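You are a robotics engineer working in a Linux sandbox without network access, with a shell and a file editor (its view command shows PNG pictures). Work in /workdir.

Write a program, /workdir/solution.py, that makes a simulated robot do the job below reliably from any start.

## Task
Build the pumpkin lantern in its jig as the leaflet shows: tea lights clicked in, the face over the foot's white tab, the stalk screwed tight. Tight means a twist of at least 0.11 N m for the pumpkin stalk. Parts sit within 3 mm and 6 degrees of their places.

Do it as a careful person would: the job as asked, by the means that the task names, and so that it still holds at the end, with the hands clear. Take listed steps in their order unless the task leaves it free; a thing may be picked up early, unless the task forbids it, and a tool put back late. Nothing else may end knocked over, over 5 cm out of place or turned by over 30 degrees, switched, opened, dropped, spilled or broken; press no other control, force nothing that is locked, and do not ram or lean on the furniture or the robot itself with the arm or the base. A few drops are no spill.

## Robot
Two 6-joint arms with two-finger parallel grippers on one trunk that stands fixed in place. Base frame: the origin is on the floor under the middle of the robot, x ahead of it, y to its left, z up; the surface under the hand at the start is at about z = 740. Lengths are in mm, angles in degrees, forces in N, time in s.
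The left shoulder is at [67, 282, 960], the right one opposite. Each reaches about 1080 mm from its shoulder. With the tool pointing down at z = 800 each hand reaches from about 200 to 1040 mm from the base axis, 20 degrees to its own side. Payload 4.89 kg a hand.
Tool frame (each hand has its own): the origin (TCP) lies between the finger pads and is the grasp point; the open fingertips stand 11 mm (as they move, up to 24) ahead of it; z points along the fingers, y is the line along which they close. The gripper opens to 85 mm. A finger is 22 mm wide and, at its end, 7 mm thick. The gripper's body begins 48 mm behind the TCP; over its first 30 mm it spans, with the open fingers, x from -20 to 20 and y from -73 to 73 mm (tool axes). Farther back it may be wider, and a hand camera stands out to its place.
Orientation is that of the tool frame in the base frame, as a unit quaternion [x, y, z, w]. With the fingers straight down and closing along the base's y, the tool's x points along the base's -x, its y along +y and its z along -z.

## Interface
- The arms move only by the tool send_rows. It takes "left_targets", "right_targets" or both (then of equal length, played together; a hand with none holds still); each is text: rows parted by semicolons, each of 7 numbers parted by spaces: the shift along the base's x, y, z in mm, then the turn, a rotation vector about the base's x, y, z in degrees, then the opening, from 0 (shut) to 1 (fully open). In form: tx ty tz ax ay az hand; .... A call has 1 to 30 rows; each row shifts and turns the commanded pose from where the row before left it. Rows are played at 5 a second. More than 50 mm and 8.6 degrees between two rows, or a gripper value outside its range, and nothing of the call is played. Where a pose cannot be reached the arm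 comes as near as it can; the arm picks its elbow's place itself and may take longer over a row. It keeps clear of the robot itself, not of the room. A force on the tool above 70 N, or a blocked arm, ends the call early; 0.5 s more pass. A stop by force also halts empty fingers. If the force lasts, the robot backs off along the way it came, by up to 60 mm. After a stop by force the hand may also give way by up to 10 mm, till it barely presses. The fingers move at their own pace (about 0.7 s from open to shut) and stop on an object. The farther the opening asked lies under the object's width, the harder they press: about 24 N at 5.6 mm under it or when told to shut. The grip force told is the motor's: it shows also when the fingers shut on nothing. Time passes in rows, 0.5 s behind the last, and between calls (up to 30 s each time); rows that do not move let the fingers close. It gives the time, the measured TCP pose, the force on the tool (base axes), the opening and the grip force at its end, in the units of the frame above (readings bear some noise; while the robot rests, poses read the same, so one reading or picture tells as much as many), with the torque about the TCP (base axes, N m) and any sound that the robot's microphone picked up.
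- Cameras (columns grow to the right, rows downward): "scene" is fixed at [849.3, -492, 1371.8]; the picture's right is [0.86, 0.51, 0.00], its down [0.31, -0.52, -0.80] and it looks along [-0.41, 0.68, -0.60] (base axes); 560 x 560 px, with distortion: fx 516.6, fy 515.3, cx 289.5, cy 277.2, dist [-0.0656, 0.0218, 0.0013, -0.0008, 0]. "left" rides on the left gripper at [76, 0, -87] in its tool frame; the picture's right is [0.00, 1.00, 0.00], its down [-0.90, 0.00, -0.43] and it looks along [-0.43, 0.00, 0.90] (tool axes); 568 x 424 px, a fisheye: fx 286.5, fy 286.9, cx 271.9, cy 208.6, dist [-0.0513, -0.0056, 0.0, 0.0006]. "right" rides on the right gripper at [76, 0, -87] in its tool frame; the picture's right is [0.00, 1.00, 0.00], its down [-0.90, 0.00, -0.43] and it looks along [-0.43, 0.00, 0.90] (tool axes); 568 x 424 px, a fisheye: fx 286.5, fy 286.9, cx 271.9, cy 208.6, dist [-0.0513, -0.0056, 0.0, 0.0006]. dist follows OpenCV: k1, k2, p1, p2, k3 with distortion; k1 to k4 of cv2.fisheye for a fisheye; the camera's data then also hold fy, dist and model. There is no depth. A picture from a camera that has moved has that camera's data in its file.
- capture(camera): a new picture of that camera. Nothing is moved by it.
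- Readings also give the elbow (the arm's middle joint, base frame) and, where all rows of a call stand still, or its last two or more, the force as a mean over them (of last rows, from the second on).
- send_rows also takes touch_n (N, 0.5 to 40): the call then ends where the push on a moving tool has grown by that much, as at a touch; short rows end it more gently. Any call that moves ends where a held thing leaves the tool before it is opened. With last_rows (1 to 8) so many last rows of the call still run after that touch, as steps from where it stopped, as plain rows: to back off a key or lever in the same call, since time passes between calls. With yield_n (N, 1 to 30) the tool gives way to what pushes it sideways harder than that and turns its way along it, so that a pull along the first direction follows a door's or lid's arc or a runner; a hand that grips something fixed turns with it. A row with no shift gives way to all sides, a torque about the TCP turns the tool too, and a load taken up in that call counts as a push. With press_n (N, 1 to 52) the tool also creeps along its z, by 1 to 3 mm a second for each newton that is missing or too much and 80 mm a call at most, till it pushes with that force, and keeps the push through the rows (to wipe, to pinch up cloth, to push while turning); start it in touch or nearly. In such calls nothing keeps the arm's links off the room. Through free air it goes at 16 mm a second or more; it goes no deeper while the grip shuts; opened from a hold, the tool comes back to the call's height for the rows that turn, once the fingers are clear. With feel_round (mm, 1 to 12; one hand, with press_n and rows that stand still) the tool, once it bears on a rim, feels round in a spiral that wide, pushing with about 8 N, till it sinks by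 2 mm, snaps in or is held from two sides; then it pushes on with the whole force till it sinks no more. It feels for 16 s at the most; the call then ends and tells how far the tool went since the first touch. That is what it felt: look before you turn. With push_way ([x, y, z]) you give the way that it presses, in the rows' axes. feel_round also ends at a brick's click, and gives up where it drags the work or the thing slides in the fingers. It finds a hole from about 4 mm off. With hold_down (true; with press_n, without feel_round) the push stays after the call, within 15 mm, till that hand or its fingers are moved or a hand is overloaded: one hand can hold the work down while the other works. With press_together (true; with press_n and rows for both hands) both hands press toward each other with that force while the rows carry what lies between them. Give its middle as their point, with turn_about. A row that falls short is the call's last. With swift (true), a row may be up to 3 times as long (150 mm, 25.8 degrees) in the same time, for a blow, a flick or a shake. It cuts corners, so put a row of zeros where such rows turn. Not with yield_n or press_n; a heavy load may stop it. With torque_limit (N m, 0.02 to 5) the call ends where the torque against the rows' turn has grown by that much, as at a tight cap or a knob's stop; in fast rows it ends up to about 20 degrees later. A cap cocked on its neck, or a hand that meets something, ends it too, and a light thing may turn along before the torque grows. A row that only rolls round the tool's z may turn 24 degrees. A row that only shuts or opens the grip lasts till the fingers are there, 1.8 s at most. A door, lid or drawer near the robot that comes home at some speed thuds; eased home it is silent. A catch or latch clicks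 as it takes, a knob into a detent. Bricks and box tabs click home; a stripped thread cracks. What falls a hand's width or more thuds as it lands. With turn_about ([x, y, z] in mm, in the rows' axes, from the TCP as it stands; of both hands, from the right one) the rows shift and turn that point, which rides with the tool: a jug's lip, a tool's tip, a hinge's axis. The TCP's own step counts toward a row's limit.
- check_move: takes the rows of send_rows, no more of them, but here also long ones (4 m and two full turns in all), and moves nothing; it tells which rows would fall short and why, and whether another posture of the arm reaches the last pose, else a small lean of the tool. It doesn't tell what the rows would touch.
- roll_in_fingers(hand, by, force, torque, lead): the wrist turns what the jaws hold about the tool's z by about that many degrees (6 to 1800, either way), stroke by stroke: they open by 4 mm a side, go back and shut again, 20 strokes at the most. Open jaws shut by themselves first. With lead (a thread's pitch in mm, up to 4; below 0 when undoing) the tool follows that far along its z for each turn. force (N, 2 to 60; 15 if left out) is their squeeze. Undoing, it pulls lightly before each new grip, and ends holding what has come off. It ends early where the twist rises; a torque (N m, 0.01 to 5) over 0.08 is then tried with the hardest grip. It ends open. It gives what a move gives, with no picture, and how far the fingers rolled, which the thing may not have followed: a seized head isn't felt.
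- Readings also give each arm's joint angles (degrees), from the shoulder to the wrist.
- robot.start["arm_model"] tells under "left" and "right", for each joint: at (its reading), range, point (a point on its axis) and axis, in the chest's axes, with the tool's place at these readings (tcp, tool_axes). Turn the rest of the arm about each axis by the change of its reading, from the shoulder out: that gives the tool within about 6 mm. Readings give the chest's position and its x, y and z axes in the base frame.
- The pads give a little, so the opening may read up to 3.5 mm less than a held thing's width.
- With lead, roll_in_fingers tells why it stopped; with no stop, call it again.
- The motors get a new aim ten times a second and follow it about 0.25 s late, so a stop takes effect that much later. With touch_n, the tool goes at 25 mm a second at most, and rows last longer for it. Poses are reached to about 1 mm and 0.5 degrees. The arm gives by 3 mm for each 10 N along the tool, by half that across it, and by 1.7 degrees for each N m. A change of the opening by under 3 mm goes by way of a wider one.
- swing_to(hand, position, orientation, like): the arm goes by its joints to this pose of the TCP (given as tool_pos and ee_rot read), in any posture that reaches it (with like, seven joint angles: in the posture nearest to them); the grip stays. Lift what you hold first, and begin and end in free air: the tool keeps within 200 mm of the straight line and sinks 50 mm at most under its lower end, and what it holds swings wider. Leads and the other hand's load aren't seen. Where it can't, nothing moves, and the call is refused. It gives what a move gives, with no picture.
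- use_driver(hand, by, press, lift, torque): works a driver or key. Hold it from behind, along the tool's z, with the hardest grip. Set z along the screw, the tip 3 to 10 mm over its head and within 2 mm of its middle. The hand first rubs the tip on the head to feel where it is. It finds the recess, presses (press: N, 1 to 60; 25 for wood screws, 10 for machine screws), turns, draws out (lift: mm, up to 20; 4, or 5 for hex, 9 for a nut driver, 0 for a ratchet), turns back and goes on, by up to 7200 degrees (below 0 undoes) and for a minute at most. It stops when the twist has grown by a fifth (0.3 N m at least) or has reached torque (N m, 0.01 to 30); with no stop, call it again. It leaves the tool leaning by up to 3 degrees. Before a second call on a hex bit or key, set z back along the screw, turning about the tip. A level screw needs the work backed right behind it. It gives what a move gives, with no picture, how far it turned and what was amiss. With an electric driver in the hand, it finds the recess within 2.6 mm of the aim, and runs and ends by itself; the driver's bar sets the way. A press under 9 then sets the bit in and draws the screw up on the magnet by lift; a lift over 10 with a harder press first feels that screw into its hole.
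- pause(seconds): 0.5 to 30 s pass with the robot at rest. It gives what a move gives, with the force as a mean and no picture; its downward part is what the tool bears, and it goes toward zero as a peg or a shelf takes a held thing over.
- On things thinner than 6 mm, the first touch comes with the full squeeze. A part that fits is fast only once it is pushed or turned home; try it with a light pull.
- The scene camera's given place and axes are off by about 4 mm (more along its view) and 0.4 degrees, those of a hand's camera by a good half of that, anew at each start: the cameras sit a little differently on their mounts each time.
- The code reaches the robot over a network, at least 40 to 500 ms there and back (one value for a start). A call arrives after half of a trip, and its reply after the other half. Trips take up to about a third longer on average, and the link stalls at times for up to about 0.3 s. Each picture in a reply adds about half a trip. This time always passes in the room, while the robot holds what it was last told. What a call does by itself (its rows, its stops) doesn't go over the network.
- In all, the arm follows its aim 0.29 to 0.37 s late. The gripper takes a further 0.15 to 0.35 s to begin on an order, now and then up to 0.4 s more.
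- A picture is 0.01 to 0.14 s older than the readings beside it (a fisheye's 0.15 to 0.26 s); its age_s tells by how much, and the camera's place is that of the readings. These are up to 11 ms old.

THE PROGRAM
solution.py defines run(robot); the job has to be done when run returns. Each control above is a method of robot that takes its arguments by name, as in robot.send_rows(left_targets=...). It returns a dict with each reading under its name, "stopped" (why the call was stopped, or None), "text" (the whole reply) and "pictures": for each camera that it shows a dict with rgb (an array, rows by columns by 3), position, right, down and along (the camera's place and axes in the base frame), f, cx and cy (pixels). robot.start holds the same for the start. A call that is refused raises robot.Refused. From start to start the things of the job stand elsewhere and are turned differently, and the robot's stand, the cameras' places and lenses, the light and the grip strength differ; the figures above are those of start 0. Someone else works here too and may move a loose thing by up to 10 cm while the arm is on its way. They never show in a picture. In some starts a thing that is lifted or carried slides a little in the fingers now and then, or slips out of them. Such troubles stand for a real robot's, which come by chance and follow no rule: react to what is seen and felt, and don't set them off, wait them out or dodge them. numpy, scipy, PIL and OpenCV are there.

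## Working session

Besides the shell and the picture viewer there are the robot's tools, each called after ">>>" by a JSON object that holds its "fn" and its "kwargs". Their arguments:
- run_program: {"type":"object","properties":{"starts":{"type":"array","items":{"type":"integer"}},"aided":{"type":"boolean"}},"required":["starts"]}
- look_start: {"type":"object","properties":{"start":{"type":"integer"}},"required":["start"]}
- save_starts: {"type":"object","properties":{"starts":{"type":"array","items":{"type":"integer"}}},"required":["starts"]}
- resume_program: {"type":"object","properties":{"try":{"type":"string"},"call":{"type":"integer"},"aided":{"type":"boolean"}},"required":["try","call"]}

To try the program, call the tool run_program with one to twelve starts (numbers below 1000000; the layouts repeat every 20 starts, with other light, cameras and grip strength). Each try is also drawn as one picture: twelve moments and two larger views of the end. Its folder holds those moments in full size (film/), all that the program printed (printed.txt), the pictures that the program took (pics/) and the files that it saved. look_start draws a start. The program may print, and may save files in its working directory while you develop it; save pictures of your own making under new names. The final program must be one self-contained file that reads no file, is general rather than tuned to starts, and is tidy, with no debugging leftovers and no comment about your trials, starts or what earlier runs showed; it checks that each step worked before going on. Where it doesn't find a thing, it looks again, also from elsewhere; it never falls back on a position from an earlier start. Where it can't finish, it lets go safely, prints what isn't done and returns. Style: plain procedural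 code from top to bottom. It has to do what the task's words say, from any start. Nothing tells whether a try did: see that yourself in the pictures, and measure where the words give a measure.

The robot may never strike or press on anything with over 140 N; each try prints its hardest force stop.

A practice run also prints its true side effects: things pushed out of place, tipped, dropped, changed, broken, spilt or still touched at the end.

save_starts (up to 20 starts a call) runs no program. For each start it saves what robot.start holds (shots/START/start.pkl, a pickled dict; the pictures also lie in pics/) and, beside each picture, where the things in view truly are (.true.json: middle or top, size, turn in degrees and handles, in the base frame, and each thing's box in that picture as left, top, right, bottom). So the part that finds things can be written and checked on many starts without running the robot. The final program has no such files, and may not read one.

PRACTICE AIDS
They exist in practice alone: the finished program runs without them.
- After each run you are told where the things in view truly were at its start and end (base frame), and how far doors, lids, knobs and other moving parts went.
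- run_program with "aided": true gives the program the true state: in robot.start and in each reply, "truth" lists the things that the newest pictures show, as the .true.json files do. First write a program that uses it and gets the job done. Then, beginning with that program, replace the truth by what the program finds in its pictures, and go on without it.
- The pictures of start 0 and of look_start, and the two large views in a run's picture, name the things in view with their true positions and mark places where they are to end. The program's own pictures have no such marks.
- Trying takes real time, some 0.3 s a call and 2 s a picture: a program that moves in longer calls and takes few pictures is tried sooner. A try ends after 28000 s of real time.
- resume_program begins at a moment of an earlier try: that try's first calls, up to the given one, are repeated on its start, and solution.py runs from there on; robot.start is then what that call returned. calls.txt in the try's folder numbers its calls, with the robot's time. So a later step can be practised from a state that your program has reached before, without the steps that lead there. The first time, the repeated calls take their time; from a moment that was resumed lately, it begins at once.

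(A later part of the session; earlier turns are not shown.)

```bash
cd /workdir; cat src/c_parts.py src/d_handle.py
```

```text
# ---------------------------------------------------------------- the parts

def cylinder_outline(radius, low, high, colour, eye):
    spread = np.degrees(np.arccos(min(1.0, radius / np.hypot(*eye[:2]))))
    edges = [arc(radius, high, colour, bearing(eye) + 180, 180 - spread), flanks(radius, low + 1, high - 1, colour, eye)]
    return np.vstack(edges + [arc(radius, low, colour, bearing(eye), spread)] * int(spread > 10))


def flame_outline(eye, radius=4.3, stretch=np.array([1, 1, 1.6]), middle=26.5 * UP):
    """The flame is an upright egg: a ball's outline, stretched."""
    sight = (eye - middle) / stretch
    ball = make_pose(rotation=turn(z=bearing(sight)) @ turn(y=np.degrees(np.arccos(sight[2] / np.linalg.norm(sight)))))
    ring = arc(radius, 0, BLUE, 0, 110, spacing=0.8)
    return np.hstack([carried(ball, ring[:, :3]) * stretch + middle, carried(ball, ring[:, 3:6]) * stretch, ring[:, 6:]])


def tea_light_outline(eye):
    return np.vstack([cylinder_outline(18, 0, 20, ANY, eye), arc(18, 20, ANY, bearing(eye), 60, spacing=3), flame_outline(eye)])


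def shell_outline(eye):
    return arc(26, 93, ANY)


def lid_outline(eye):
    return np.vstack([cylinder_outline(29, 5, 15, ANY, eye), arc(4.5, 15, ANY, spacing=1)])


def collar_outline(eye):
    side = np.array([(12.5, 5.7, 1.5), (15, 6.8, 1.5), (18, 6.8, 1.5), (20, 5.8, 1.5), (27.6, 0, 1.5)])
    corners = np.vstack([side * [1, -1, 1], side[-2::-1]])
    leaf = np.vstack([line(a, b, RED) for a, b in zip(corners, corners[1:])])
    return np.vstack([turned_outline(leaf, yaw) for yaw in range(0, 360, 72)] + [arc(4.6, 9, ANY, spacing=1.5)])


def stalk_outline(eye):
    return cylinder_outline(12.5, 0, 32, WHITE, eye)


# width: across the place where it is gripped. grip: the fingertips' height above its underside.
# ledge: the height of what lies under the fingertips. lean: the hand's lean while it is put in.
# marks: (colour, height, inner radius, outer radius, whether the colour is there or absent).
PARTS = {
    "tea light": dict(radius=18, width=36, grip=10.5, ledge=6, lean=12, outline=tea_light_outline,
                      marks=[("flame", 27, 0, 3, True), ("white", 20, 9, 16, True), ("flame", 20, 9, 30, False)]),
    "shell": dict(radius=68, width=57.5, grip=83, ledge=80, lean=0, outline=shell_outline,
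                  marks=[("orange", 55, 32, 58, True), ("orange", 40, 72, 84, False)]),
    "lid": dict(radius=29, width=57, grip=7.5, ledge=0, lean=0, outline=lid_outline,
                marks=[("orange", 15, 8, 27, True), ("orange", 12, 32, 42, False)]),
    "collar": dict(radius=28, width=22, grip=4, ledge=2, lean=0, outline=collar_outline,
                   marks=[("green", 3, 7, 16, True), ("green", 2, 28, 38, False)]),
    "stalk": dict(radius=13, width=25, grip=12, ledge=0, lean=0, outline=stalk_outline,
                  marks=[("brown", 16, 0, 11, True), ("brown", 16, 17, 28, False)]),
}


def ramp(values, zero, one):
    return np.clip((values - zero) / (one - zero), 0, 1)


def colour_maps(view):
    """For each colour of interest, how much each pixel looks like it, judged against the cloth."""
    if "maps" not in view:
        pixels = view["rgb"][view["valid"] > 0][::7]
        cloth = np.median(pixels[pixels[:, 1] > 0.7 * np.percentile(pixels[:, 1], 90)], axis=0)
        red, green, blue = np.moveaxis(cv2.GaussianBlur(view["rgb"], (0, 0), 0.7) / cloth + 0.01, -1, 0)
        warm, yellow = (red - green) / (red + green), (green - blue) / (green + blue)
        view["maps"] = {
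            "orange": ramp(warm, 0.13, 0.2) * ramp(red, 0.4, 0.6),
            "green": ramp(warm, -0.04, -0.1),
            "brown": ramp(warm, 0.02, 0.06) * ramp(warm, 0.3, 0.24) * ramp(green, 0.72, 0.58),
            "flame": ramp(yellow, 0.04, 0.12) * ramp(warm, 0, 0.03) * ramp(warm, 0.2, 0.15) * ramp(green, 0.3, 0.45),
            "white": ramp(yellow, 0, -0.025) * ramp(green, 0.4, 0.6),
            "cloth": ramp(abs(warm), 0.05, 0.035) * ramp(yellow, -0.035, -0.02) * ramp(yellow, 0.07, 0.05) * ramp(green, 0.5, 0.6),
        }
    return view["maps"]


def colour_at(views, colour, points):
    """How much each view shows the colour at a two-dimensional array of points; NaN where it doesn't see them."""
    layers = []
    for view in views:
        pixels = project(view, points)
        layers.append(np.where(sample(view["valid"], pixels), sample(colour_maps(view)[colour], pixels), np.nan))
    return np.array(layers)


def candidates(name, views, middle, half, pitch=2.0):
    """The places in a square of the table whose colours match the part best."""
    steps = np.arange(-half - 90, half + 90.1, pitch)
    score = 1.0
    for colour, z, inner, outer, present in PARTS[name]["marks"]:
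        layers = colour_at(views, colour, grid(middle[0] + steps, middle[1] + steps, TABLE + z))
        if present:
            agreed = np.nansum(layers, 0) / np.maximum(np.isfinite(layers).sum(0), 1)
        else:
            agreed = 1 - np.nan_to_num(np.fmin.reduce(layers), nan=0.5)
        distance = pitch * np.hypot(*(np.indices([2 * int(outer / pitch) + 1] * 2) - int(outer / pitch)))
        ring = (distance >= inner) & (distance <= outer)
        score = score * cv2.filter2D(agreed, -1, ring / ring.sum())
    peaks = (score == ndimage.maximum_filter(score, int(30 / pitch))) & (score > 0.3)
    peaks &= np.maximum.outer(abs(steps), abs(steps)) <= half
    rows, columns = np.nonzero(peaks)
    order = np.argsort(-score[rows, columns])[:6]
    return [(score[rows[i], columns[i]], flat_pose(middle[0] + steps[columns[i]], middle[1] + steps[rows[i]])) for i in order]


def leaf_yaw(views, pose):
    angles = np.arange(0, 360, 3.0)
    ring = np.array([radius * heading(angles) + [0, 0, 2] for radius in (18, 20, 22, 24)])
    green = np.nan_to_num(colour_at(views, "green", carried(pose, ring)), nan=0.3).mean((0, 1))
    return yaw_of(pose) + bearing(green @ heading(5 * angles)) / 5


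def fit_upright(name, views, guess, reaches=(5, 3, 2, 2)):
    """Refines the pose of a part that stands upright at the guess's height; also gives how well it fits."""
    def pose_from(numbers):
        return flat_pose(*numbers, z=guess[2, 3])

    yaw = leaf_yaw(views, guess) if name == "collar" else yaw_of(guess)
    sightings = [sighting(view, PARTS[name]["outline"], pose_from) for view in views]
    numbers, share = fit_outlines(sightings, [*guess[:2, 3], yaw], (4, 4, 4 if name == "collar" else 1e-3), reaches)
    return pose_from(numbers), share


def find_parts(name, views, middle, half):
    """The poses of such parts standing on the table within a square, the surest first."""
    least_score, least_share = (0.8, 0.55) if name == "shell" else (0.4, 0.72)
    found = []
    for score, guess in candidates(name, views, middle, half):
        pose, share = fit_upright(name, views, guess)
        print("   cand", name, np.round(pose[:2, 3], 1), round(score, 2), round(share, 2)) if score * share > 0.42 else 0  # DEV
        if score > least_score and share > least_share and apart(pose, state["foot"]) > 80:
            found.append((score * share, pose))
    return [pose for _, pose in sorted(found, key=lambda entry: -entry[0])]


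def face_yaw(views, shell):
    """The shell's yaw, from its dark eyes, nose and mouth, and how well they match."""
    angles, heights = np.meshgrid(np.arange(-180, 180, 0.5), np.arange(36, 72.0))
    radii = 67 * np.sqrt(1 - ((heights - 36) / 49.5) ** 2)
    points = radii[..., None] * heading(angles) + heights[..., None] * UP
    normals = points * [1, 1, 0] / 67 ** 2 + (heights[..., None] - 36) * UP / 49.5 ** 2
    points = points + shell[:3, 3]
    dark, weight = np.zeros(angles.shape), np.zeros(angles.shape)
    for view in views:
        sight = view["pose"][:3, 3] - points
        frontal = (sight * normals).sum(-1) / np.linalg.norm(sight, axis=-1) / np.linalg.norm(normals, axis=-1)
        pixels = project(view, points)
        trust = ramp(frontal, 0.15, 0.8) ** 2 * sample(view["valid"], pixels)
        if trust.sum() > 100:
            red = sample(view["rgb"], pixels)[..., 0]
            dark += trust * ramp(red / np.median(red[trust > 0]), 0.85, 0.4)
            weight += trust
    seen = (weight > 0.01).astype(float)
    dark /= np.maximum(weight, 1e-6)
    eyes = (heights >= 50) & (abs(abs(angles) - 18) < 9 * (65.5 - heights) / 15.5)
    nose = (heights >= 38) & (abs(angles) < 4 * (47 - heights) / 9)
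    pattern = ndimage.gaussian_filter((eyes | nose).astype(float), (1, 2))

    def round_sum(image, mask):
        return np.fft.irfft((np.fft.rfft(image) * np.conj(np.fft.rfft(np.fft.ifftshift(mask, 1)))).sum(0))

    overlap = round_sum(dark * seen, pattern)
    energy = round_sum(seen * dark ** 2, abs(angles) < 60) * np.maximum(round_sum(seen, pattern ** 2), 0.8 * (pattern ** 2).sum())
    match = overlap / np.sqrt(energy + 100)
    return angles[0, np.argmax(match)] + 90, match.max()


# ---------------------------------------------------------------- finding a part and taking it up

def look_at(position, side, distance, z=1000.0):
    """A picture of a place on the table, with the camera off to that side of it."""
    return look_from(np.append(position[:2], z) + distance * heading(side), side + 180)


def nearest(poses, place):
    return min(poses, key=lambda pose: apart(pose, place))


def locate(name, expected):
    """Finds a part on the table, near its last known place or else anywhere. Gives its pose and the views."""
    foot = state["foot"]
    if expected is not None:
        place, near_side = expected[:3, 3], facing(expected[:3, 3]) + 180
        views = [look_at(place, near_side, 50)]
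        found = find_parts(name, views, place, 30)
        if found and apart(found[0], expected) < 5:
            return found[0], views
        print(f"The {name} is not where it was; looking around.")
        views += [look_at(place, near_side + side, 110, SURVEY_Z) for side in (50, -50)]
        found = find_parts(name, views, place, 200)
        if found:
            state["survey"] = []
            return nearest(found, expected), views
    state["survey"] = views = survey(foot)
    found = find_parts(name, views, foot[:3, 3], 500)
    if not found:
        raise RuntimeError(f"the {name} was not found standing on the table")
    return found[0], views


def with_face(shell, views):
    """The shell's pose with its true yaw; looks at its other sides if the views don't show the face."""
    views = list(views)
    yaw, match = face_yaw(views, shell)
    for side in (115, -115):
        if match < 0.75:
            views.append(look_at(shell[:3, 3], facing(shell[:3, 3]) + 180 + side, 80, SURVEY_Z))
            yaw, match = face_yaw(views, shell)
    print("   face", yaw, round(match, 2))  # DEV
    return flat_pose(*shell[:2, 3], yaw)


def openness(views, points):
    """For each point, from 0 to 1: whether some view sees the bare cloth through it."""
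    return np.nan_to_num(np.fmax.reduce(colour_at(views, "cloth", points)), nan=0.0)


def approach_width(name):
    return PARTS[name]["width"] + 17


def hand_points(width):
    """Points a little outside the open hand, in the tool frame."""
    half, tip = width / 2, fingertip(width)
    section = [(half + 2, tip), (half + 11, tip), (half + 17, tip - 14), (half + 28, tip - 34), (78, -55), (78, -85)]
    points = [(x, side * y, z) for y, z in section for x in (-16, 0, 16) for side in (-1, 1)]
    points += [(x, y, z) for x, z in ((-60, -80), (62, -80), (82, -80), (104, -84), (104, -116)) for y in (-18, 0, 18)]
    return np.array(points, float)


def grasp_pose(name, part, yaw, lean):
    """The tool's pose for gripping an upright part, with a leaning finger's low corner clear of the ledge."""
    spec = PARTS[name]
    pose = hand_pose(part[:3, 3] + spec["grip"] * UP, yaw, lean)
    room = (spec["grip"] - spec["ledge"] - 1) / max(np.sin(np.radians(abs(lean))), 1e-6)
    return make_pose(carried(pose, (np.sign(lean) * max(0, 11 - room), 0, -fingertip(spec["width"]))), pose[:3, :3])


def workable(pose, rise=TRAVEL_Z):
    return reachable(pose) and reachable(at_height(pose, max(rise, pose[2, 3])))


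def carry_height(name):
    return TRAVEL_Z + 45 * (name == "shell")


def choose_grasp(name, part, views, seat):
    """The grasp that keeps the hand farthest from other things, and whether the part can be put in with it."""
    spec, options = PARTS[name], []
    for lean in (spec["lean"], 8, -8, 16, -16, 24, -24, 32, -32):
        for change in range(-160, 161, 10):
            pose = grasp_pose(name, part, facing(part[:3, 3]) + change, lean)
            direct = lean == spec["lean"] and seating_pose(name, seat, inverse(pose) @ part) is not None
            if workable(pose, carry_height(name)):
                options.append((pose, direct, abs(change) / 200 + (0 if direct else 4 + abs(lean) / 8)))
    if not options:
        raise RuntimeError(f"the {name} is out of reach")
    points = np.array([carried(pose, hand_points(approach_width(name))) for pose, _, _ in options])
    fresh = openness(views, points)
    ever = np.maximum(fresh, openness(state["survey"] or views, points))
    beside = np.linalg.norm(points[..., :2] - part[:2, 3], axis=-1) > spec["radius"] + 6
    low = points[..., 2] < TABLE + 45
    costs = (beside * np.where(low, 1 - fresh, 0.8 * (1 - ever) + 0.05 * (1 - fresh))).sum(1) + [cost for _, _, cost in options]
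    print("   grasp", name, "cost", round(costs.min(), 2), "yaw", round(yaw_of(options[np.argmin(costs)][0])), "direct", options[np.argmin(costs)][1])  # DEV
    return options[np.argmin(costs)][:2]


def holding(name):
    return state["opening"] == 0 and abs(grip_width() - PARTS[name]["width"]) < 4


def let_go(name):
    set_opening(approach_width(name) - 5)
    if move(at_height(tool(), max(TRAVEL_Z, tool()[2, 3] + 30))):
        raise RuntimeError("the hand could not draw back")


def grasp(name, part, pose):
    """Grips the part with about that tool pose. Gives the part's pose in the tool frame, or None."""
    state["opening"] = approach_width(name)
    travel(shifted(pose, 50 * UP))
    seen, share = fit_upright(name, [look()], part, (8, 5, 3, 2, 2))
    print("   hover", np.round(seen[:2, 3], 2), round(share, 2))  # DEV
    if share < 0.6 or apart(seen, part) > 6:
        return None
    pose = shifted(pose, seen[:3, 3] - part[:3, 3])
    settle(shifted(pose, 36 * UP), within=1.0)
    if move(pose, step=4, touch_n=4):
        return None
    settle(pose, within=0.5)
    set_opening(0)
    if not holding(name):
        let_go(name)
        return None
    across = tool()[:3, 1] * [1, 1, 0]
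    centred = shifted(seen, across * (across @ (tool()[:3, 3] - seen[:3, 3])))
    view = look()
    gripped, share = fit_upright(name, [view], centred, (4, 3, 2, 2))
    print("   gripped", np.round(inverse(tool())[:3, :3] @ (gripped - centred)[:3, 3], 2), round(share, 2), "w", grip_width(), np.round((inverse(tool()) @ gripped)[:3, 3], 2))  # DEV
    held = inverse(tool()) @ (gripped if share > 0.6 and apart(gripped, centred) < 2 else centred)
    state["grip fit"] = fit_held(name, view, held)[0]
    return held


def slid(name, held, numbers):
    """The held pose after a shift and a turn about the place where the part is gripped."""
    pivot = make_pose(carried(held, (0, 0, PARTS[name]["grip"] + 4)))
    return pivot @ mount_pose(numbers) @ inverse(pivot) @ held


def fit_held(name, view, held, start=(0,) * 6, reaches=(3, 2, 2)):
    seen = sighting(view, PARTS[name]["outline"], lambda numbers: view["tool"] @ slid(name, held, numbers))
    return fit_outlines([seen], start, (1.5, 0.3, 1.5, 0.5, 3, 3 if name == "collar" else 1e-3), reaches)


def check_hold(name, held):
    """The part's pose in the fingers now, or None if it can't be made out."""
    view = look()
    numbers, share = fit_held(name, view, held)
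    change = numbers - state["grip fit"]
    print("   hold", np.round(change, 2).tolist(), round(share, 2), "w", grip_width())  # DEV
    if share > 0.65 and np.abs(change[:3]).max() < 1.2 and np.abs(change[3:]).max() < 3:
        return held
    starts = [(x, 0, z, 0, tip, 0) for x in (-3, 0, 3) for z in (0, 3, 6) for tip in (-10, 0, 10)]
    numbers, share = max((fit_held(name, view, held, start, (5, 3, 2, 2)) for start in starts), key=lambda fit: fit[1])
    print("SLID", name, np.round(numbers - state["grip fit"], 1).tolist(), round(share, 2))  # DEV
    return slid(name, held, numbers - state["grip fit"]) if share > 0.6 else None


def carry(name, goal):
    """Carries the held part to the tool pose. False if it has left the fingers."""
    here = tool()
    z = carry_height(name)
    stopped = move(at_height(here, max(z, here[2, 3])), at_height(goal, max(z, goal[2, 3])), goal, step=30)
    if stopped:
        play([[0.0] * 6] * 4)
        if holding(name):
            raise RuntimeError(f"the arm was stopped while carrying the {name}")
    return holding(name)


def free_spot(name, views, near):
    """A bare place on the table where the hand can grip the part from above."""
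    steps = np.arange(-260, 260.1, 5)
    points = grid(near[0, 3] + steps, near[1, 3] + steps, TABLE + 3)
    room = 5 * ndimage.distance_transform_edt(np.pad(openness(views, points) > 0.3, 1))[1:-1, 1:-1]
    reach = np.linalg.norm(points[..., :2] - shoulder()[:2], axis=-1)
    score = np.minimum(room - PARTS[name]["radius"], 60) - 0.05 * np.linalg.norm(points - near[:3, 3], axis=-1)
    score[(reach < 330) | (reach > 830)] = -np.inf
    return flat_pose(*points.reshape(-1, 3)[np.argmax(score), :2])


def put_down(name, held, spot):
    """Stands the held part on the table at the spot and lets go. Gives where it is then expected."""
    goals = [spot @ flat_pose(0, 0, yaw, 0) @ inverse(held) for yaw in range(0, 360, 10)]
    goals = [goal for goal in goals if workable(goal, carry_height(name))] or goals
    goal = min(goals, key=lambda pose: abs(wrapped(yaw_of(pose) - yaw_of(tool()))))
    if carry(name, shifted(goal, 45 * UP)):
        move(shifted(goal, 8 * UP), step=4, touch_n=3) or move(shifted(goal, -12 * UP), step=1, touch_n=3)
    place = at_height(tool() @ held, TABLE)
    let_go(name)
    return place
```

```bash
cd /workdir; cat src/e_steps.py src/wrap.py dev/lg.py; ls runs dev
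```

```text
# ---------------------------------------------------------------- putting the parts in

SEARCH = [radius * heading(360.0 * k / count) for radius, count in ((0, 1), (0.9, 6), (1.8, 9), (2.7, 12)) for k in range(count)]


def seating_pose(name, seat, held):
    """The tool's pose that brings the held part onto its seat, or None if there is none within reach."""
    if name == "shell":
        yaws = [0]
    elif name == "collar":
        yaws = range(0, 360, 72)
    else:
        yaws = range(0, 360, 4)
    goals = [seat @ flat_pose(0, 0, yaw, 0) @ inverse(held) for yaw in yaws]
    if name == "tea light":
        outward = bearing(seat[:3, 3] - state["foot"][:3, 3])
        goals = sorted(goals, key=lambda pose: abs(wrapped(yaw_of(pose) - outward)))[:7]
    else:
        goals = sorted(goals, key=lambda pose: abs(arm_posture(pose)[1] + 155 * (name == "stalk")))
    return next((goal for goal in goals if workable(goal, carry_height(name))), None)


def lower_into(name, goal):
    """Lowers the held part till it is seated. Where it meets a rim, lifts it a little and tries beside."""
    stuck_at, tried, offset, middle = np.inf, 0, np.zeros(3), np.zeros(3)
    for _ in range(45):
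        touched = move(shifted(goal, offset - 4 * UP), step=0.8, touch_n=2.5)
        above = tool()[2, 3] - goal[2, 3]
        print("   lower", np.round(offset[:2], 1), "off", np.round((tool() - goal)[:3, 3], 2), bool(touched), state["heard"])  # DEV
        if not holding(name):
            return False
        if above < 2 or "snap" in state["heard"]:
            return True
        if above < stuck_at - 3:
            stuck_at, tried, middle = above, 0, offset
        tried += 1
        if tried == len(SEARCH):
            break
        move(shifted(tool(), 2 * UP))
        offset = middle + SEARCH[tried]
        settle(shifted(goal, offset + (above + 2) * UP), within=0.4)
    return False


def press_home(force):
    move(shifted(tool(), -8 * UP), step=0.6, touch_n=force)


def screw_on(goal):
    """Sets the held stalk on the post and turns it till the thread draws it down."""
    for offset in SEARCH[:1] + SEARCH[7:16:2]:
        settle(shifted(goal, offset + 4 * UP))
        if not move(shifted(goal, offset - 10 * UP), step=0.8, touch_n=3) or not holding("stalk"):
            return False
        play([[0.0] * 6] * 3, press_n=5)
        before = tool()[2, 3]
        stroke = 160 - arm_posture(tool())[1]
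        stopped = play([[0, 0, 0, 0, 0, -stroke / 28]] * 28, press_n=5, torque_limit=0.15)
        print("   stroke", round(stroke), "touch", round(before - goal[2, 3], 2), "sank", round(before - tool()[2, 3], 2), stopped)  # DEV
        if before - tool()[2, 3] > 0.7:
            return True
        play([[0, 0, 0, 0, 0, (arm_posture(tool())[1] - arm_posture(goal)[1]) / 28]] * 28)
        if move(shifted(tool(), 6 * UP), step=1, touch_n=4):
            return True
    return False


def tighten(held):
    """Turns the stalk down its thread till it is tight."""
    bottom = (tool() @ held)[2, 3] - TABLE
    set_opening(PARTS["stalk"]["width"] + 10)
    for _ in range(6):
        axis = at_height(state["foot"], TABLE + max(bottom - 3, STALK_SEAT))
        settle(grasp_pose("stalk", axis, facing(axis[:3, 3]), 0))
        state["reading"] = state["robot"].roll_in_fingers(hand="right", by=1440, force=15, torque=0.15, lead=THREAD_PITCH)
        state["aim"] = tool()[:3, 3]
        bottom -= THREAD_PITCH * state["reading"].get("fingers rolled", 0) / 360
        print("   rolled", state["reading"].get("fingers rolled"), round(bottom, 1), state["reading"]["stopped"], state["reading"].get("heard"))  # DEV
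        if "torque" in (state["reading"]["stopped"] or ""):
            return True
    return False


def inspect(covered):
    """A picture from the tab's side. The foot has play in the jig, so its pose is measured anew."""
    foot = state["foot"]
    view = look_at(foot[:3, 3], yaw_of(foot) - 90, 150 if covered else 70, 960.0)
    seen = sighting(view, covered_foot_outline if covered else foot_outline, lambda numbers: flat_pose(*numbers))
    numbers, share = fit_outlines([seen], [*foot[:2, 3], yaw_of(foot)], (1, 1, 1), (4, 3, 2, 2))
    print("   foot", np.round(numbers, 2), round(share, 2))  # DEV
    if share > 0.6:
        state["foot"] = flat_pose(*numbers)
    return view


def sits_right(name, seat):
    view = inspect(covered=name != "tea light")
    seat = state["foot"] @ seat
    pose, share = fit_upright(name, [view], seat)
    turned = 0.0
    if name == "shell":
        turned = wrapped(face_yaw([view], pose)[0] - yaw_of(seat))
    elif name == "collar":
        turned = wrapped(yaw_of(pose) - yaw_of(seat), 72)
    print("   sits", name, np.round((inverse(seat) @ pose)[:2, 3], 2), round(share, 2), "turned", round(turned, 1))  # DEV
    return share > 0.5 and apart(pose, seat) < 2.5 and abs(turned) < 4


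def put_in(name, seat, held):
    """Takes the held part to its seat and puts it in. False if it is still in the hand, or lost."""
    entry = {"tea light": 12, "shell": 34}.get(name, TABLE + POST_TOP + 4 - seat[2, 3])
    if not carry(name, at_height(seating_pose(name, seat, held), carry_height(name))):
        return False
    held = check_hold(name, held)
    goal = None if held is None else seating_pose(name, seat, held)
    if goal is None:
        return False
    state["heard"] = ""
    settle(at_height(goal, max(carry_height(name) - 15, goal[2, 3] + entry)), within=1.0)
    if move(shifted(goal, entry * UP), step=5, touch_n=4) or not settle(shifted(goal, entry * UP)):
        return False
    if name == "stalk":
        return screw_on(goal) and tighten(held)
    if not lower_into(name, goal):
        return False
    press_home(8 if name == "tea light" else 4)
    print("   home", np.round((tool() - goal)[:3, 3], 2), state["heard"])  # DEV
    return True


def build_step(name, seat, expected):
    """Fetches a part and puts it in; the seat is its pose in the foot's frame."""
    for _ in range(8):
        print(name, "t", state["reading"]["t"])  # DEV
        part, views = locate(name, expected)
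        if name == "shell":
            part = with_face(part, views + state["survey"])
        expected = part
        pose, direct = choose_grasp(name, part, views, state["foot"] @ seat)
        held = grasp(name, part, pose)
        if held is None:
            continue
        if not direct:
            expected = put_down(name, held, free_spot(name, views, part))
            continue
        if put_in(name, state["foot"] @ seat, held):
            let_go(name)
            if sits_right(name, seat):
                return
            raise RuntimeError(f"the {name} does not sit right")
        if holding(name):
            expected = put_down(name, held, part)
        else:
            print(f"The {name} slipped out of the fingers.")
            expected = tool()
    raise RuntimeError(f"the {name} could not be put in")


STALK_SEAT = 125.0
THREAD_PITCH = 1.25
STEPS = [("tea light", flat_pose(SOCKET_X, 0, z=16)), ("tea light", flat_pose(-SOCKET_X, 0, z=16)),
         ("shell", flat_pose(0, 0, z=14)), ("lid", flat_pose(0, 0, z=101)),
         ("collar", flat_pose(0, 0, z=116)), ("stalk", flat_pose(0, 0, z=POST_TOP))]


def run(robot):
    state.update(robot=robot, reading=robot.start, opening=FULL_OPENING, mount=np.eye(4), heard="")
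    state["aim"] = tool()[:3, 3]
    park_left_arm()
    jig, view = find_jig()
    state["survey"] = [view] + survey(jig)
    state["foot"] = calibrate(jig, state["survey"])
    places = {name: find_parts(name, state["survey"], jig[:3, 3], 500) for name in PARTS}
    for name, seat in STEPS:
        build_step(name, seat if name != "stalk" else seat, places[name].pop(0) if places[name] else None)
    print("done")


# ---- development wrapper
import pickle as _pickle, time as _time, traceback as _tb
_run = run
LIMIT = 420
class _Logged:
    def __init__(self, robot):
        self._r = robot; self.start = robot.start; self.Refused = robot.Refused; self.log = []; self.last = robot.start; self.n = 0
    def __getattr__(self, name):
        def f(**k):
            if self.last['t'] > LIMIT: raise KeyError('dev time limit')
            r = getattr(self._r, name)(**k); self.n += 1
            if name == 'capture':
                import inspect
                tag = '/'.join(fr.function for fr in inspect.stack()[2:5])
                self.log.append(dict(tag=tag, n=self.n, pic=r['pictures'][k['camera']], truth=r.get('truth'), mount=state['mount'].copy(),
                                     r={a: b for a, b in self.last.items() if a not in ('pictures', 'truth', 'arm_model', 'text')}))
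            elif 'right_tool_pos' in r:
                self.last = r
                with open('moves.txt', 'a') as fh:
                    print(self.n, name, {a: (b if not isinstance(b, str) else (b.count(';') + 1, b.split(';')[0])) for a, b in k.items()}, '\n    t', r['t'], r['right_tool_pos'], 'F', r['right_contact_force'], 'T', r['right_wrist_torque'], 'w', r['right_gripper_width'], r['right_grip_force'], 'q7', r['right_joint angles'][-1],
                          r['stopped'] or '', {a: b for a, b in r.items() if not a.startswith(('left_', 'right_', 'chest')) and a not in ('text', 'truth', 'pictures', 't', 'stopped') and 'joints allow' not in a} or '', file=fh)
            return r
        return f
def run(robot):
    L = _Logged(robot); t0 = _time.time(); c0 = _time.process_time()
    import contextlib, io
    buf = io.StringIO()
    try:
        with contextlib.redirect_stdout(buf):
            _run(L)
    except Exception as e:
        buf.write(_tb.format_exc().replace('\n', '\n   ') + '\n' + repr(e) + '\n')
    finally:
        open('out.txt', 'w').write(buf.getvalue())
        print(' | '.join(x for x in buf.getvalue().split('\n') if x and not x.startswith((' ', 'mount')))[-450:])
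        _pickle.dump(dict(start={a: b for a, b in robot.start.items() if a != 'pictures'}, log=L.log), open('log.pkl', 'wb'))
        print('wall %.0f cpu %.0f sim %.0f calls %d pics %d' % (_time.time() - t0, _time.process_time() - c0, L.last['t'], L.n, len(L.log)))
from main import *
import pickle, types, glob, sys, time
def load(run):
    d=pickle.load(open(run+'/log.pkl','rb')); s=d['start']
    state.update(robot=types.SimpleNamespace(start=s),reading=s,mount=np.eye(4))
    return d
def view_of(l,mount=None):
    state['reading']=l['r']; state['mount']=l['mount'] if mount is None else mount
    v=hand_view(l['pic']); v['truth']=l['truth']; v['tag']=l['tag']; v['n']=l['n']; return v
def truths(views):
    T={}
    for v in views:
        for t in v['truth'] or []: T[(t['name'],tuple(t['centre']))]=t
    return list(T.values())
def sheet(ims,cols=3,name='dev/a.png'):
    ims=[np.clip(i,0,255).astype(np.uint8) for i in ims]
    ims=[np.dstack([i]*3) if i.ndim==2 else i for i in ims]
    while len(ims)%cols: ims.append(np.zeros_like(ims[0]))
    cv2.imwrite(name,np.vstack([np.hstack(ims[i:i+cols]) for i in range(0,len(ims),cols)])[:,:,::-1])
def masked(v):
    im=v['rgb'].copy(); im[v['valid']==0]=im[v['valid']==0]*0.6+[0,60,100]; return im
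def surveyed(run):
    d=load(run); V=[view_of(l,np.eye(4)) for l in d['log'] if 'find_jig' in l['tag'] or 'survey' in l['tag']][:7]
    T=truths(V); f=[t for t in T if t['name']=='lantern foot'][0]
    P=np.array(f['centre'])+turn(z=f['yaw'])@[0,13,0]
    foot=calibrate(flat_pose(P[0],P[1],f['yaw']),V)
    return V,T,foot
TN={'tea light':'tea light','shell':'pumpkin shell','lid':'pumpkin lid','collar':'leaf collar','stalk':'pumpkin stalk'}
HT={'tea light':38,'shell':93,'lid':15,'collar':9,'stalk':32}
def crop(v,items,size=420,pad=14):
    U=[]
    for outline,pose in items:
        M=inverse(v['pose'])@pose; U.append(lens(v,carried(M,outline(inverse(M)[:3,3])[:,:3])))
    A=np.vstack(U); c=(A.min(0)+A.max(0))/2; w=(A.max(0)-A.min(0)).max()/2+pad; k=size/2/w
    im=cv2.warpAffine(v['rgb'],np.array([[k,0,size/2-k*c[0]],[0,k,size/2-k*c[1]]]),(size,size),flags=cv2.INTER_CUBIC)
    for u,col in zip(U,[(0,0,255),(0,255,0),(255,0,255)]):
        for p in u: cv2.circle(im,tuple(np.round((p-c)*k+size/2).astype(int)),1,col,-1)
    return im
def hist(run):
    d=load(run)
    for i,l in enumerate(d['log']): print(i,l['n'],l['tag'],l['r']['t'],l['r']['right_tool_pos'],l['r']['right_gripper_width'])
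dev:
a.png
b.png
ba.py
base.py
cal.py
e1.py
e2.py
e3.py
e4.py
e5.py
e6.py
e7.py
e_common.py
fit0.py
geo.py
lay.py
lay2.py
lg.py
m1.py
m2.py
m_left_0.png
m_left_12.png
m_left_18.png
m_left_6.png
m_right_0.png
m_right_12.png
m_right_18.png
m_right_6.png
m_scene_0.png
m_scene_12.png
m_scene_18.png
m_scene_6.png
main.py
mont.py
sheet.py
t1.py
t2.py
t3.py
t4.py
t5.py
t6.py
t7.py
t8.py
v1.py
v2.py
v3.py
v4.py

runs:
002_start0
003_start0
004_start0
005_start0
006_start0
007_start0
008_start0
009_start0
009_start8
010_start1
010_start10
010_start2
010_start3
010_start4
010_start5
010_start6
010_start7
010_start8
010_start9
011_start0
011_start1
011_start2
011_start3
012_start0
012_start1
012_start2
012_start3
```

```bash
cd /workdir; for i in 0 1; do echo == $i; cut -c1-150 runs/012_start$i/out.txt | head -120; done; cat dev/t8.py; nproc
```

```text
== 0
mount [3.33, 0.18, -0.79, -0.17, 0.44, 0.14, 597.44, 152.77, -44.99, 0.29, -0.04, 0.04] 0.93
   cand tea light [662.  -88.1] 0.85 0.87
   cand tea light [715.9 -32.6] 0.8 0.88
   cand shell [462.9 273.4] 0.99 0.73
   cand lid [427.8  84.4] 1.0 0.97
   cand collar [585.2 -51.7] 0.9 0.99
   cand stalk [485.4   3.5] 1.0 0.99
tea light t 36.0
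   cand tea light [664.4 -88.1] 0.86 0.68
The tea light is not where it was; looking around.
   cand tea light [716.2 -32.6] 0.82 0.9
   cand tea light [662.5 -88.2] 0.76 0.69
   grasp tea light cost 0.1 yaw 11 direct True
   hover [716.42 -33.3 ] 0.74
   gripped [0.04 0.17 0.01] 0.81 w 35.2 [-1.96  0.25 33.73]
   hold [-0.3, -0.16, 0.62, 0.21, 0.54, 0.0] 0.89 w 35.2
   lower [0. 0.] off [ 0.   -0.49  4.6 ] True 
   lower [0.9 0. ] off [0.9  0.11 5.3 ] True 
   lower [0.5 0.8] off [-0.1   0.31  5.2 ] True 
   lower [-0.4  0.8] off [-0.6   0.91  5.7 ] True 
   lower [-0.9  0. ] off [-0.4   0.51  5.5 ] True 
   lower [-0.5 -0.8] off [-0.2  -0.99  0.  ] True snap
   home [-0.1  -0.79  0.  ] snap
   foot [596.85 152.55 -44.84] 0.92
   sits tea light [0.47 0.13] 0.84 turned 0.0
tea light t 136.1
The tea light is not where it was; looking around.
   cand tea light [662.4 -88.4] 0.84 0.86
   grasp tea light cost 0.02 yaw 29 direct True
   hover [662.54 -88.66] 0.85
   gripped [-0.11 -0.06 -0.02] 0.82 w 36.2 [-2.640e+00 -1.000e-02  3.319e+01]
   hold [-0.0, -0.2, -0.0, -0.59, 0.2, -0.0] 0.91 w 36.2
   lower [0. 0.] off [ 0.09 -0.33 -0.1 ] True snap
   home [ 0.19 -0.23 -0.1 ] snap
   foot [597.49 152.12 -45.09] 0.92
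   sits tea light [-0.43  0.28] 0.79 turned 0.0
shell t 199.0
   cand shell [463.4 272.8] 1.0 0.91
   face -9.5 0.82
   grasp shell cost 6.19 yaw 90 direct True
   hover [463.43 273.05] 0.99
   gripped [ 0.12 -0.14  0.  ] 0.78 w 57.2 [  0.38  -0.14 102.7 ]
   hold [-0.12, 0.33, 0.17, -0.15, -0.35, -0.0] 0.98 w 57.2
   lower [0. 0.] off [-0.6  0.7  0.3] True 
   home [-0.5  0.8  0.3] 
   foot [597.56 152.08 -45.18] 0.94
   sits shell [-0.83  0.77] 0.99 turned -0.3
lid t 253.5
   cand lid [428.1  84.2] 1.0 1.0
   grasp lid cost 2.52 yaw -26 direct True
   hover [428.37  83.35] 0.97
   gripped [-0.52  0.07  0.  ] 0.98 w 58.0 [-0.51  0.07 27.7 ]
   hold [-0.38, -0.14, -0.02, 0.21, -0.79, -0.0] 0.98 w 58.0
   lower [0. 0.] off [ 0.41 -0.01  0.  ] True 
   home [ 0.41 -0.01  0.  ] 
   foot [597.29 152.28 -45.12] 1.0
   sits lid [0.52 1.03] 0.67 turned 0.0
collar t 309.3
   cand collar [585.1 -51.6] 0.78 0.9
   grasp collar cost 8.03 yaw -35 direct True
   hover [585.63 -52.4 ] 0.74
   gripped [-0.06 -0.19  0.  ] 0.63 w 21.9 [ 0.55 -0.12 28.5 ]
   hold [-0.85, 0.13, 0.77, -0.11, -0.29, -0.11] 0.84 w 21.9
   lower [0. 0.] off [-0.28 -0.72 -0.1 ] True 
   home [ 0.32 -0.42 -0.2 ] 
   foot [597.37 151.88 -45.48] 0.9
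   sits collar [-0.57  1.08] 0.72 turned 3.1
stalk t 360.7
   cand stalk [485.    2.5] 1.0 1.0
   grasp stalk cost 13.81 yaw -45 direct True
   hover [484.65   3.58] 0.84
   gripped [-0.5  -0.05  0.  ] 0.82 w 24.8 [-0.33 -0.27 36.1 ]
   hold [0.08, -0.25, -0.07, 0.16, -0.33, -0.0] 0.67 w 24.8
   stroke 317 touch -4.2 sank 1.1 None
   rolled 1060.0 127.0 None None
Traceback (most recent call last):
     File "solution.py", line 1089, in run
       _run(L)
       ~~~~^^^
     File "solution.py", line 1056, in run
       build_step(name, seat if name != "stalk" else seat, places[name].pop(0) if places[name] else None)
       ~~~~~~~~~~^^^^^^^^^^^^^^^^^^^^^^^^^^^^^^^^^^^^^^^^^^^^^^^^^^^^^^^^^^^^^^^^^^^^^^^^^^^^^^^^^^^^^^^^
     File "solution.py", line 1027, in build_step
       if put_in(name, state["foot"] @ seat, held):
          ~~~~~~^^^^^^^^^^^^^^^^^^^^^^^^^^^^^^^^^^
     File "solution.py", line 1004, in put_in
       return screw_on(goal) and tighten(held)
                                 ~~~~~~~^^^^^^
     File "solution.py", line 955, in tighten
       settle(grasp_pose("stalk", axis, facing(axis[:3, 3]), 0))
       ~~~~~~^^^^^^^^^^^^^^^^^^^^^^^^^^^^^^^^^^^^^^^^^^^^^^^^^^^
     File "solution.py", line 171, in settle
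       if move(goal):
          ~~~~^^^^^^
     File "solution.py", line 162, in move
       stopped = play(rows + [[0.0] * 6], **options)
     File "solution.py", line 134, in play
       state["reading"] = state["robot"].send_rows(**{hand + "_targets": text}, **options)
                          ~~~~~~~~~~~~~~~~~~~~~~~~^^^^^^^^^^^^^^^^^^^^^^^^^^^^^^^^^^^^^^^^
     File "solution.py", line 1069, in f
       if self.last['t'] > LIMIT: raise KeyError('dev time limit')
                                  ^^^^^^^^^^^^^^^^^^^^^^^^^^^^^^^^
KeyError('dev time limit')
== 1
mount [1.35, 2.19, -3.03, -0.11, 0.16, -0.0, 632.13, 45.46, -45.06, 0.41, 0.04, -0.07] 0.95
   cand tea light [ 607.1 -192.1] 0.68 0.83
   cand tea light [ 657.7 -117. ] 0.6 0.83
   cand shell [407.9 107.7] 1.0 0.72
   cand lid [477.  -59.3] 1.0 0.97
   cand collar [ 561.  -107.6] 0.91 0.96
   cand stalk [ 758.6 -270.3] 1.0 0.97
tea light t 36.1
The tea light is not where it was; looking around.
   cand tea light [ 658.  -116.4] 0.68 0.85
   grasp tea light cost 0.1 yaw 7 direct True
   hover [ 659.02 -116.38] 0.68
   gripped [-0.15 -0.1  -0.03] 0.78 w 35.5 [-2.82 -0.22 33.68]
   hold [-0.24, -0.2, 0.46, 0.31, 0.48, 0.0] 0.86 w 35.5
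   lower [0. 0.] off [ 0.53 -0.54  4.6 ] True 
   lower [0.9 0. ] off [ 1.33 -0.04  4.9 ] True 
   lower [0.5 0.8] off [0.23 0.56 5.2 ] True 
   lower [-0.4  0.8] off [-0.67  0.56  5.5 ] True 
   lower [-0.9  0. ] off [-0.67  0.46  5.1 ] True 
   lower [-0.5 -0.8] off [-0.17 -0.44  4.6 ] True 
   lower [ 0.5 -0.8] off [ 0.73 -0.24  0.2 ] True snap
   home [ 0.83 -0.14  0.  ] snap
   foot [632.62  45.15 -44.94] 0.93
   sits tea light [0.35 0.63] 0.82 turned 0.0
tea light t 148.0
The tea light is not where it was; looking around.
   cand tea light [ 607.3 -192.1] 0.6 0.78
   grasp tea light cost 0.2 yaw -17 direct True
   hover [ 608.2  -191.47] 0.71
   gripped [-0.23 -0.2  -0.05] 0.74 w 35.8 [-2.7  -0.22 32.85]
   hold [-0.61, 0.37, 0.84, 0.09, 0.64, 0.0] 0.87 w 35.8
   lower [0. 0.] off [0.19 0.53 5.1 ] True 
   lower [0.9 0. ] off [0.39 0.53 5.1 ] True 
   lower [0.5 0.8] off [0.39 0.63 5.  ] True 
   lower [-0.4  0.8] off [-0.21  0.73  0.1 ] True snap
   home [-0.21  0.73  0.1 ] snap
   foot [632.62  44.59 -44.91] 0.84
   sits tea light [-0.32  0.58] 0.82 turned 0.0
shell t 230.6
   cand shell [408.4 107.8] 1.0 0.94
   face 122.0 0.88
   grasp shell cost 6.21 yaw 117 direct True
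   hover [408.33 107.85] 0.98
   gripped [-0.46  0.27 -0.  ] 0.7 w 57.5 [-6.200e-01 -8.000e-02  1.028e+02]
   hold [0.44, -0.43, -0.09, 0.09, -0.2, 0.0] 0.95 w 57.5
   lower [0. 0.] off [0.35 0.27 0.2 ] True 
   home [0.35 0.37 0.2 ] 
   foot [632.63  44.61 -45.19] 0.94
   sits shell [-0.53  1.28] 1.0 turned 0.2
lid t 293.4
   cand lid [477.7 -59.3] 0.99 1.0
   grasp lid cost 5.87 yaw -19 direct True
   hover [478.25 -59.12] 0.99
   gripped [-0.54 -0.26  0.  ] 0.97 w 57.1 [-0.49 -0.26 26.8 ]
   hold [0.05, 0.11, 0.26, -0.18, -0.88, 0.0] 0.95 w 57.1
   lower [0. 0.] off [0.33 0.09 0.3 ] True 
   home [0.43 0.19 0.2 ] 
   foot [631.77  44.44 -45.09] 0.88
   sits lid [0.02 1.12] 0.63 turned 0.0
collar t 349.4
   cand collar [ 561.2 -107.3] 0.87 0.97
   grasp collar cost 10.49 yaw 92 direct True
   hover [ 561.75 -106.58] 0.79
   gripped [-0.46  0.27  0.  ] 0.59 w 21.8 [-0.63  0.23 28.9 ]
   hold [-0.9, -0.28, 1.24, 0.45, -0.35, -0.21] 0.88 w 21.8
SLID collar [-0.9, -0.3, 1.3, 0.5, -0.4, -0.2] 0.88
   lower [0. 0.] off [ 0.69  0.45 16.99] True 
   lower [0.9 0. ] off [1.19 0.55 6.19] True 
   lower [1.8 0. ] off [ 1.99  0.15 -1.41] True 
   home [ 2.09  0.25 -1.51] 
   foot [631.93  44.84 -44.82] 0.83
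   sits collar [0.61 0.79] 0.97 turned 0.3
stalk t 405.0
   cand stalk [ 758.5 -271. ] 1.0 1.0
   grasp stalk cost 14.24 yaw 12 direct True
   hover [ 758.65 -270.13] 0.85
Traceback (most recent call last):
     File "solution.py", line 1089, in run
       _run(L)
       ~~~~^^^
     File "solution.py", line 1056, in run
       build_step(name, seat if name != "stalk" else seat, places[name].pop(0) if places[name] else None)
       ~~~~~~~~~~^^^^^^^^^^^^^^^^^^^^^^^^^^^^^^^^^^^^^^^^^^^^^^^^^^^^^^^^^^^^^^^^^^^^^^^^^^^^^^^^^^^^^^^^
     File "solution.py", line 1021, in build_step
       held = grasp(name, part, pose)
     File "solution.py", line 807, in grasp
       settle(pose, within=0.5)
       ~~~~~~^^^^^^^^^^^^^^^^^^
     File "solution.py", line 171, in settle
       if move(goal):
          ~~~~^^^^^^
     File "solution.py", line 162, in move
       stopped = play(rows + [[0.0] * 6], **options)
     File "solution.py", line 134, in play
       state["reading"] = state["robot"].send_rows(**{hand + "_targets": text}, **options)
                          ~~~~~~~~~~~~~~~~~~~~~~~~^^^^^^^^^^^^^^^^^^^^^^^^^^^^^^^^^^^^^^^^
     File "solution.py", line 1069, in f
       if self.last['t'] > LIMIT: raise KeyError('dev time limit')
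                                  ^^^^^^^^^^^^^^^^^^^^^^^^^^^^^^^^
KeyError('dev time limit')
from lg import *
import re
np.set_printoptions(precision=2,suppress=True,linewidth=200)
im=np.full((420,420*4,3),255,np.uint8); k=0
for run in sorted(glob.glob(sys.argv[1])):
    L=open(run+'/out.txt').read().split('\n'); fy=float(L[0].split(',')[8]); n=0; cur=None; pts=[]
    for l in L:
        if re.match(r'\w.* t \d',l): cur=l; pts=[]
        m=re.search(r'(lower.*off|home) \[(.*?)\]',l)
        if m and cur.startswith('tea'):
            v=np.array(m.group(2).split(),float); w=turn(z=-(fy+180*n))@v
            if 'home' in l:
                print(run[-7:],n,'tool frame (out,side)',w,len(pts)); n+=1
            else: pts.append(w); cv2.putText(im,'%.1f'%w[2],(int(210+420*(k%4)+w[0]*60)-10,int(210-w[1]*60)),0,0.4,(255,0,0) if n else (0,0,255))
    cv2.drawMarker(im,(210+420*(k%4),210),(0,160,0)); k+=1
d=load('runs/012_start0'); V=[view_of(l) for l in d['log'] if 'locate' in l['tag']][-3:]
A=np.hstack([cv2.resize(v['rgb'],(560,420)) for v in V]); B=np.hstack([cv2.resize(np.dstack([colour_maps(v)['cloth']*255]*3),(560,420)) for v in V])
sheet([im,A,B],1)
2
```

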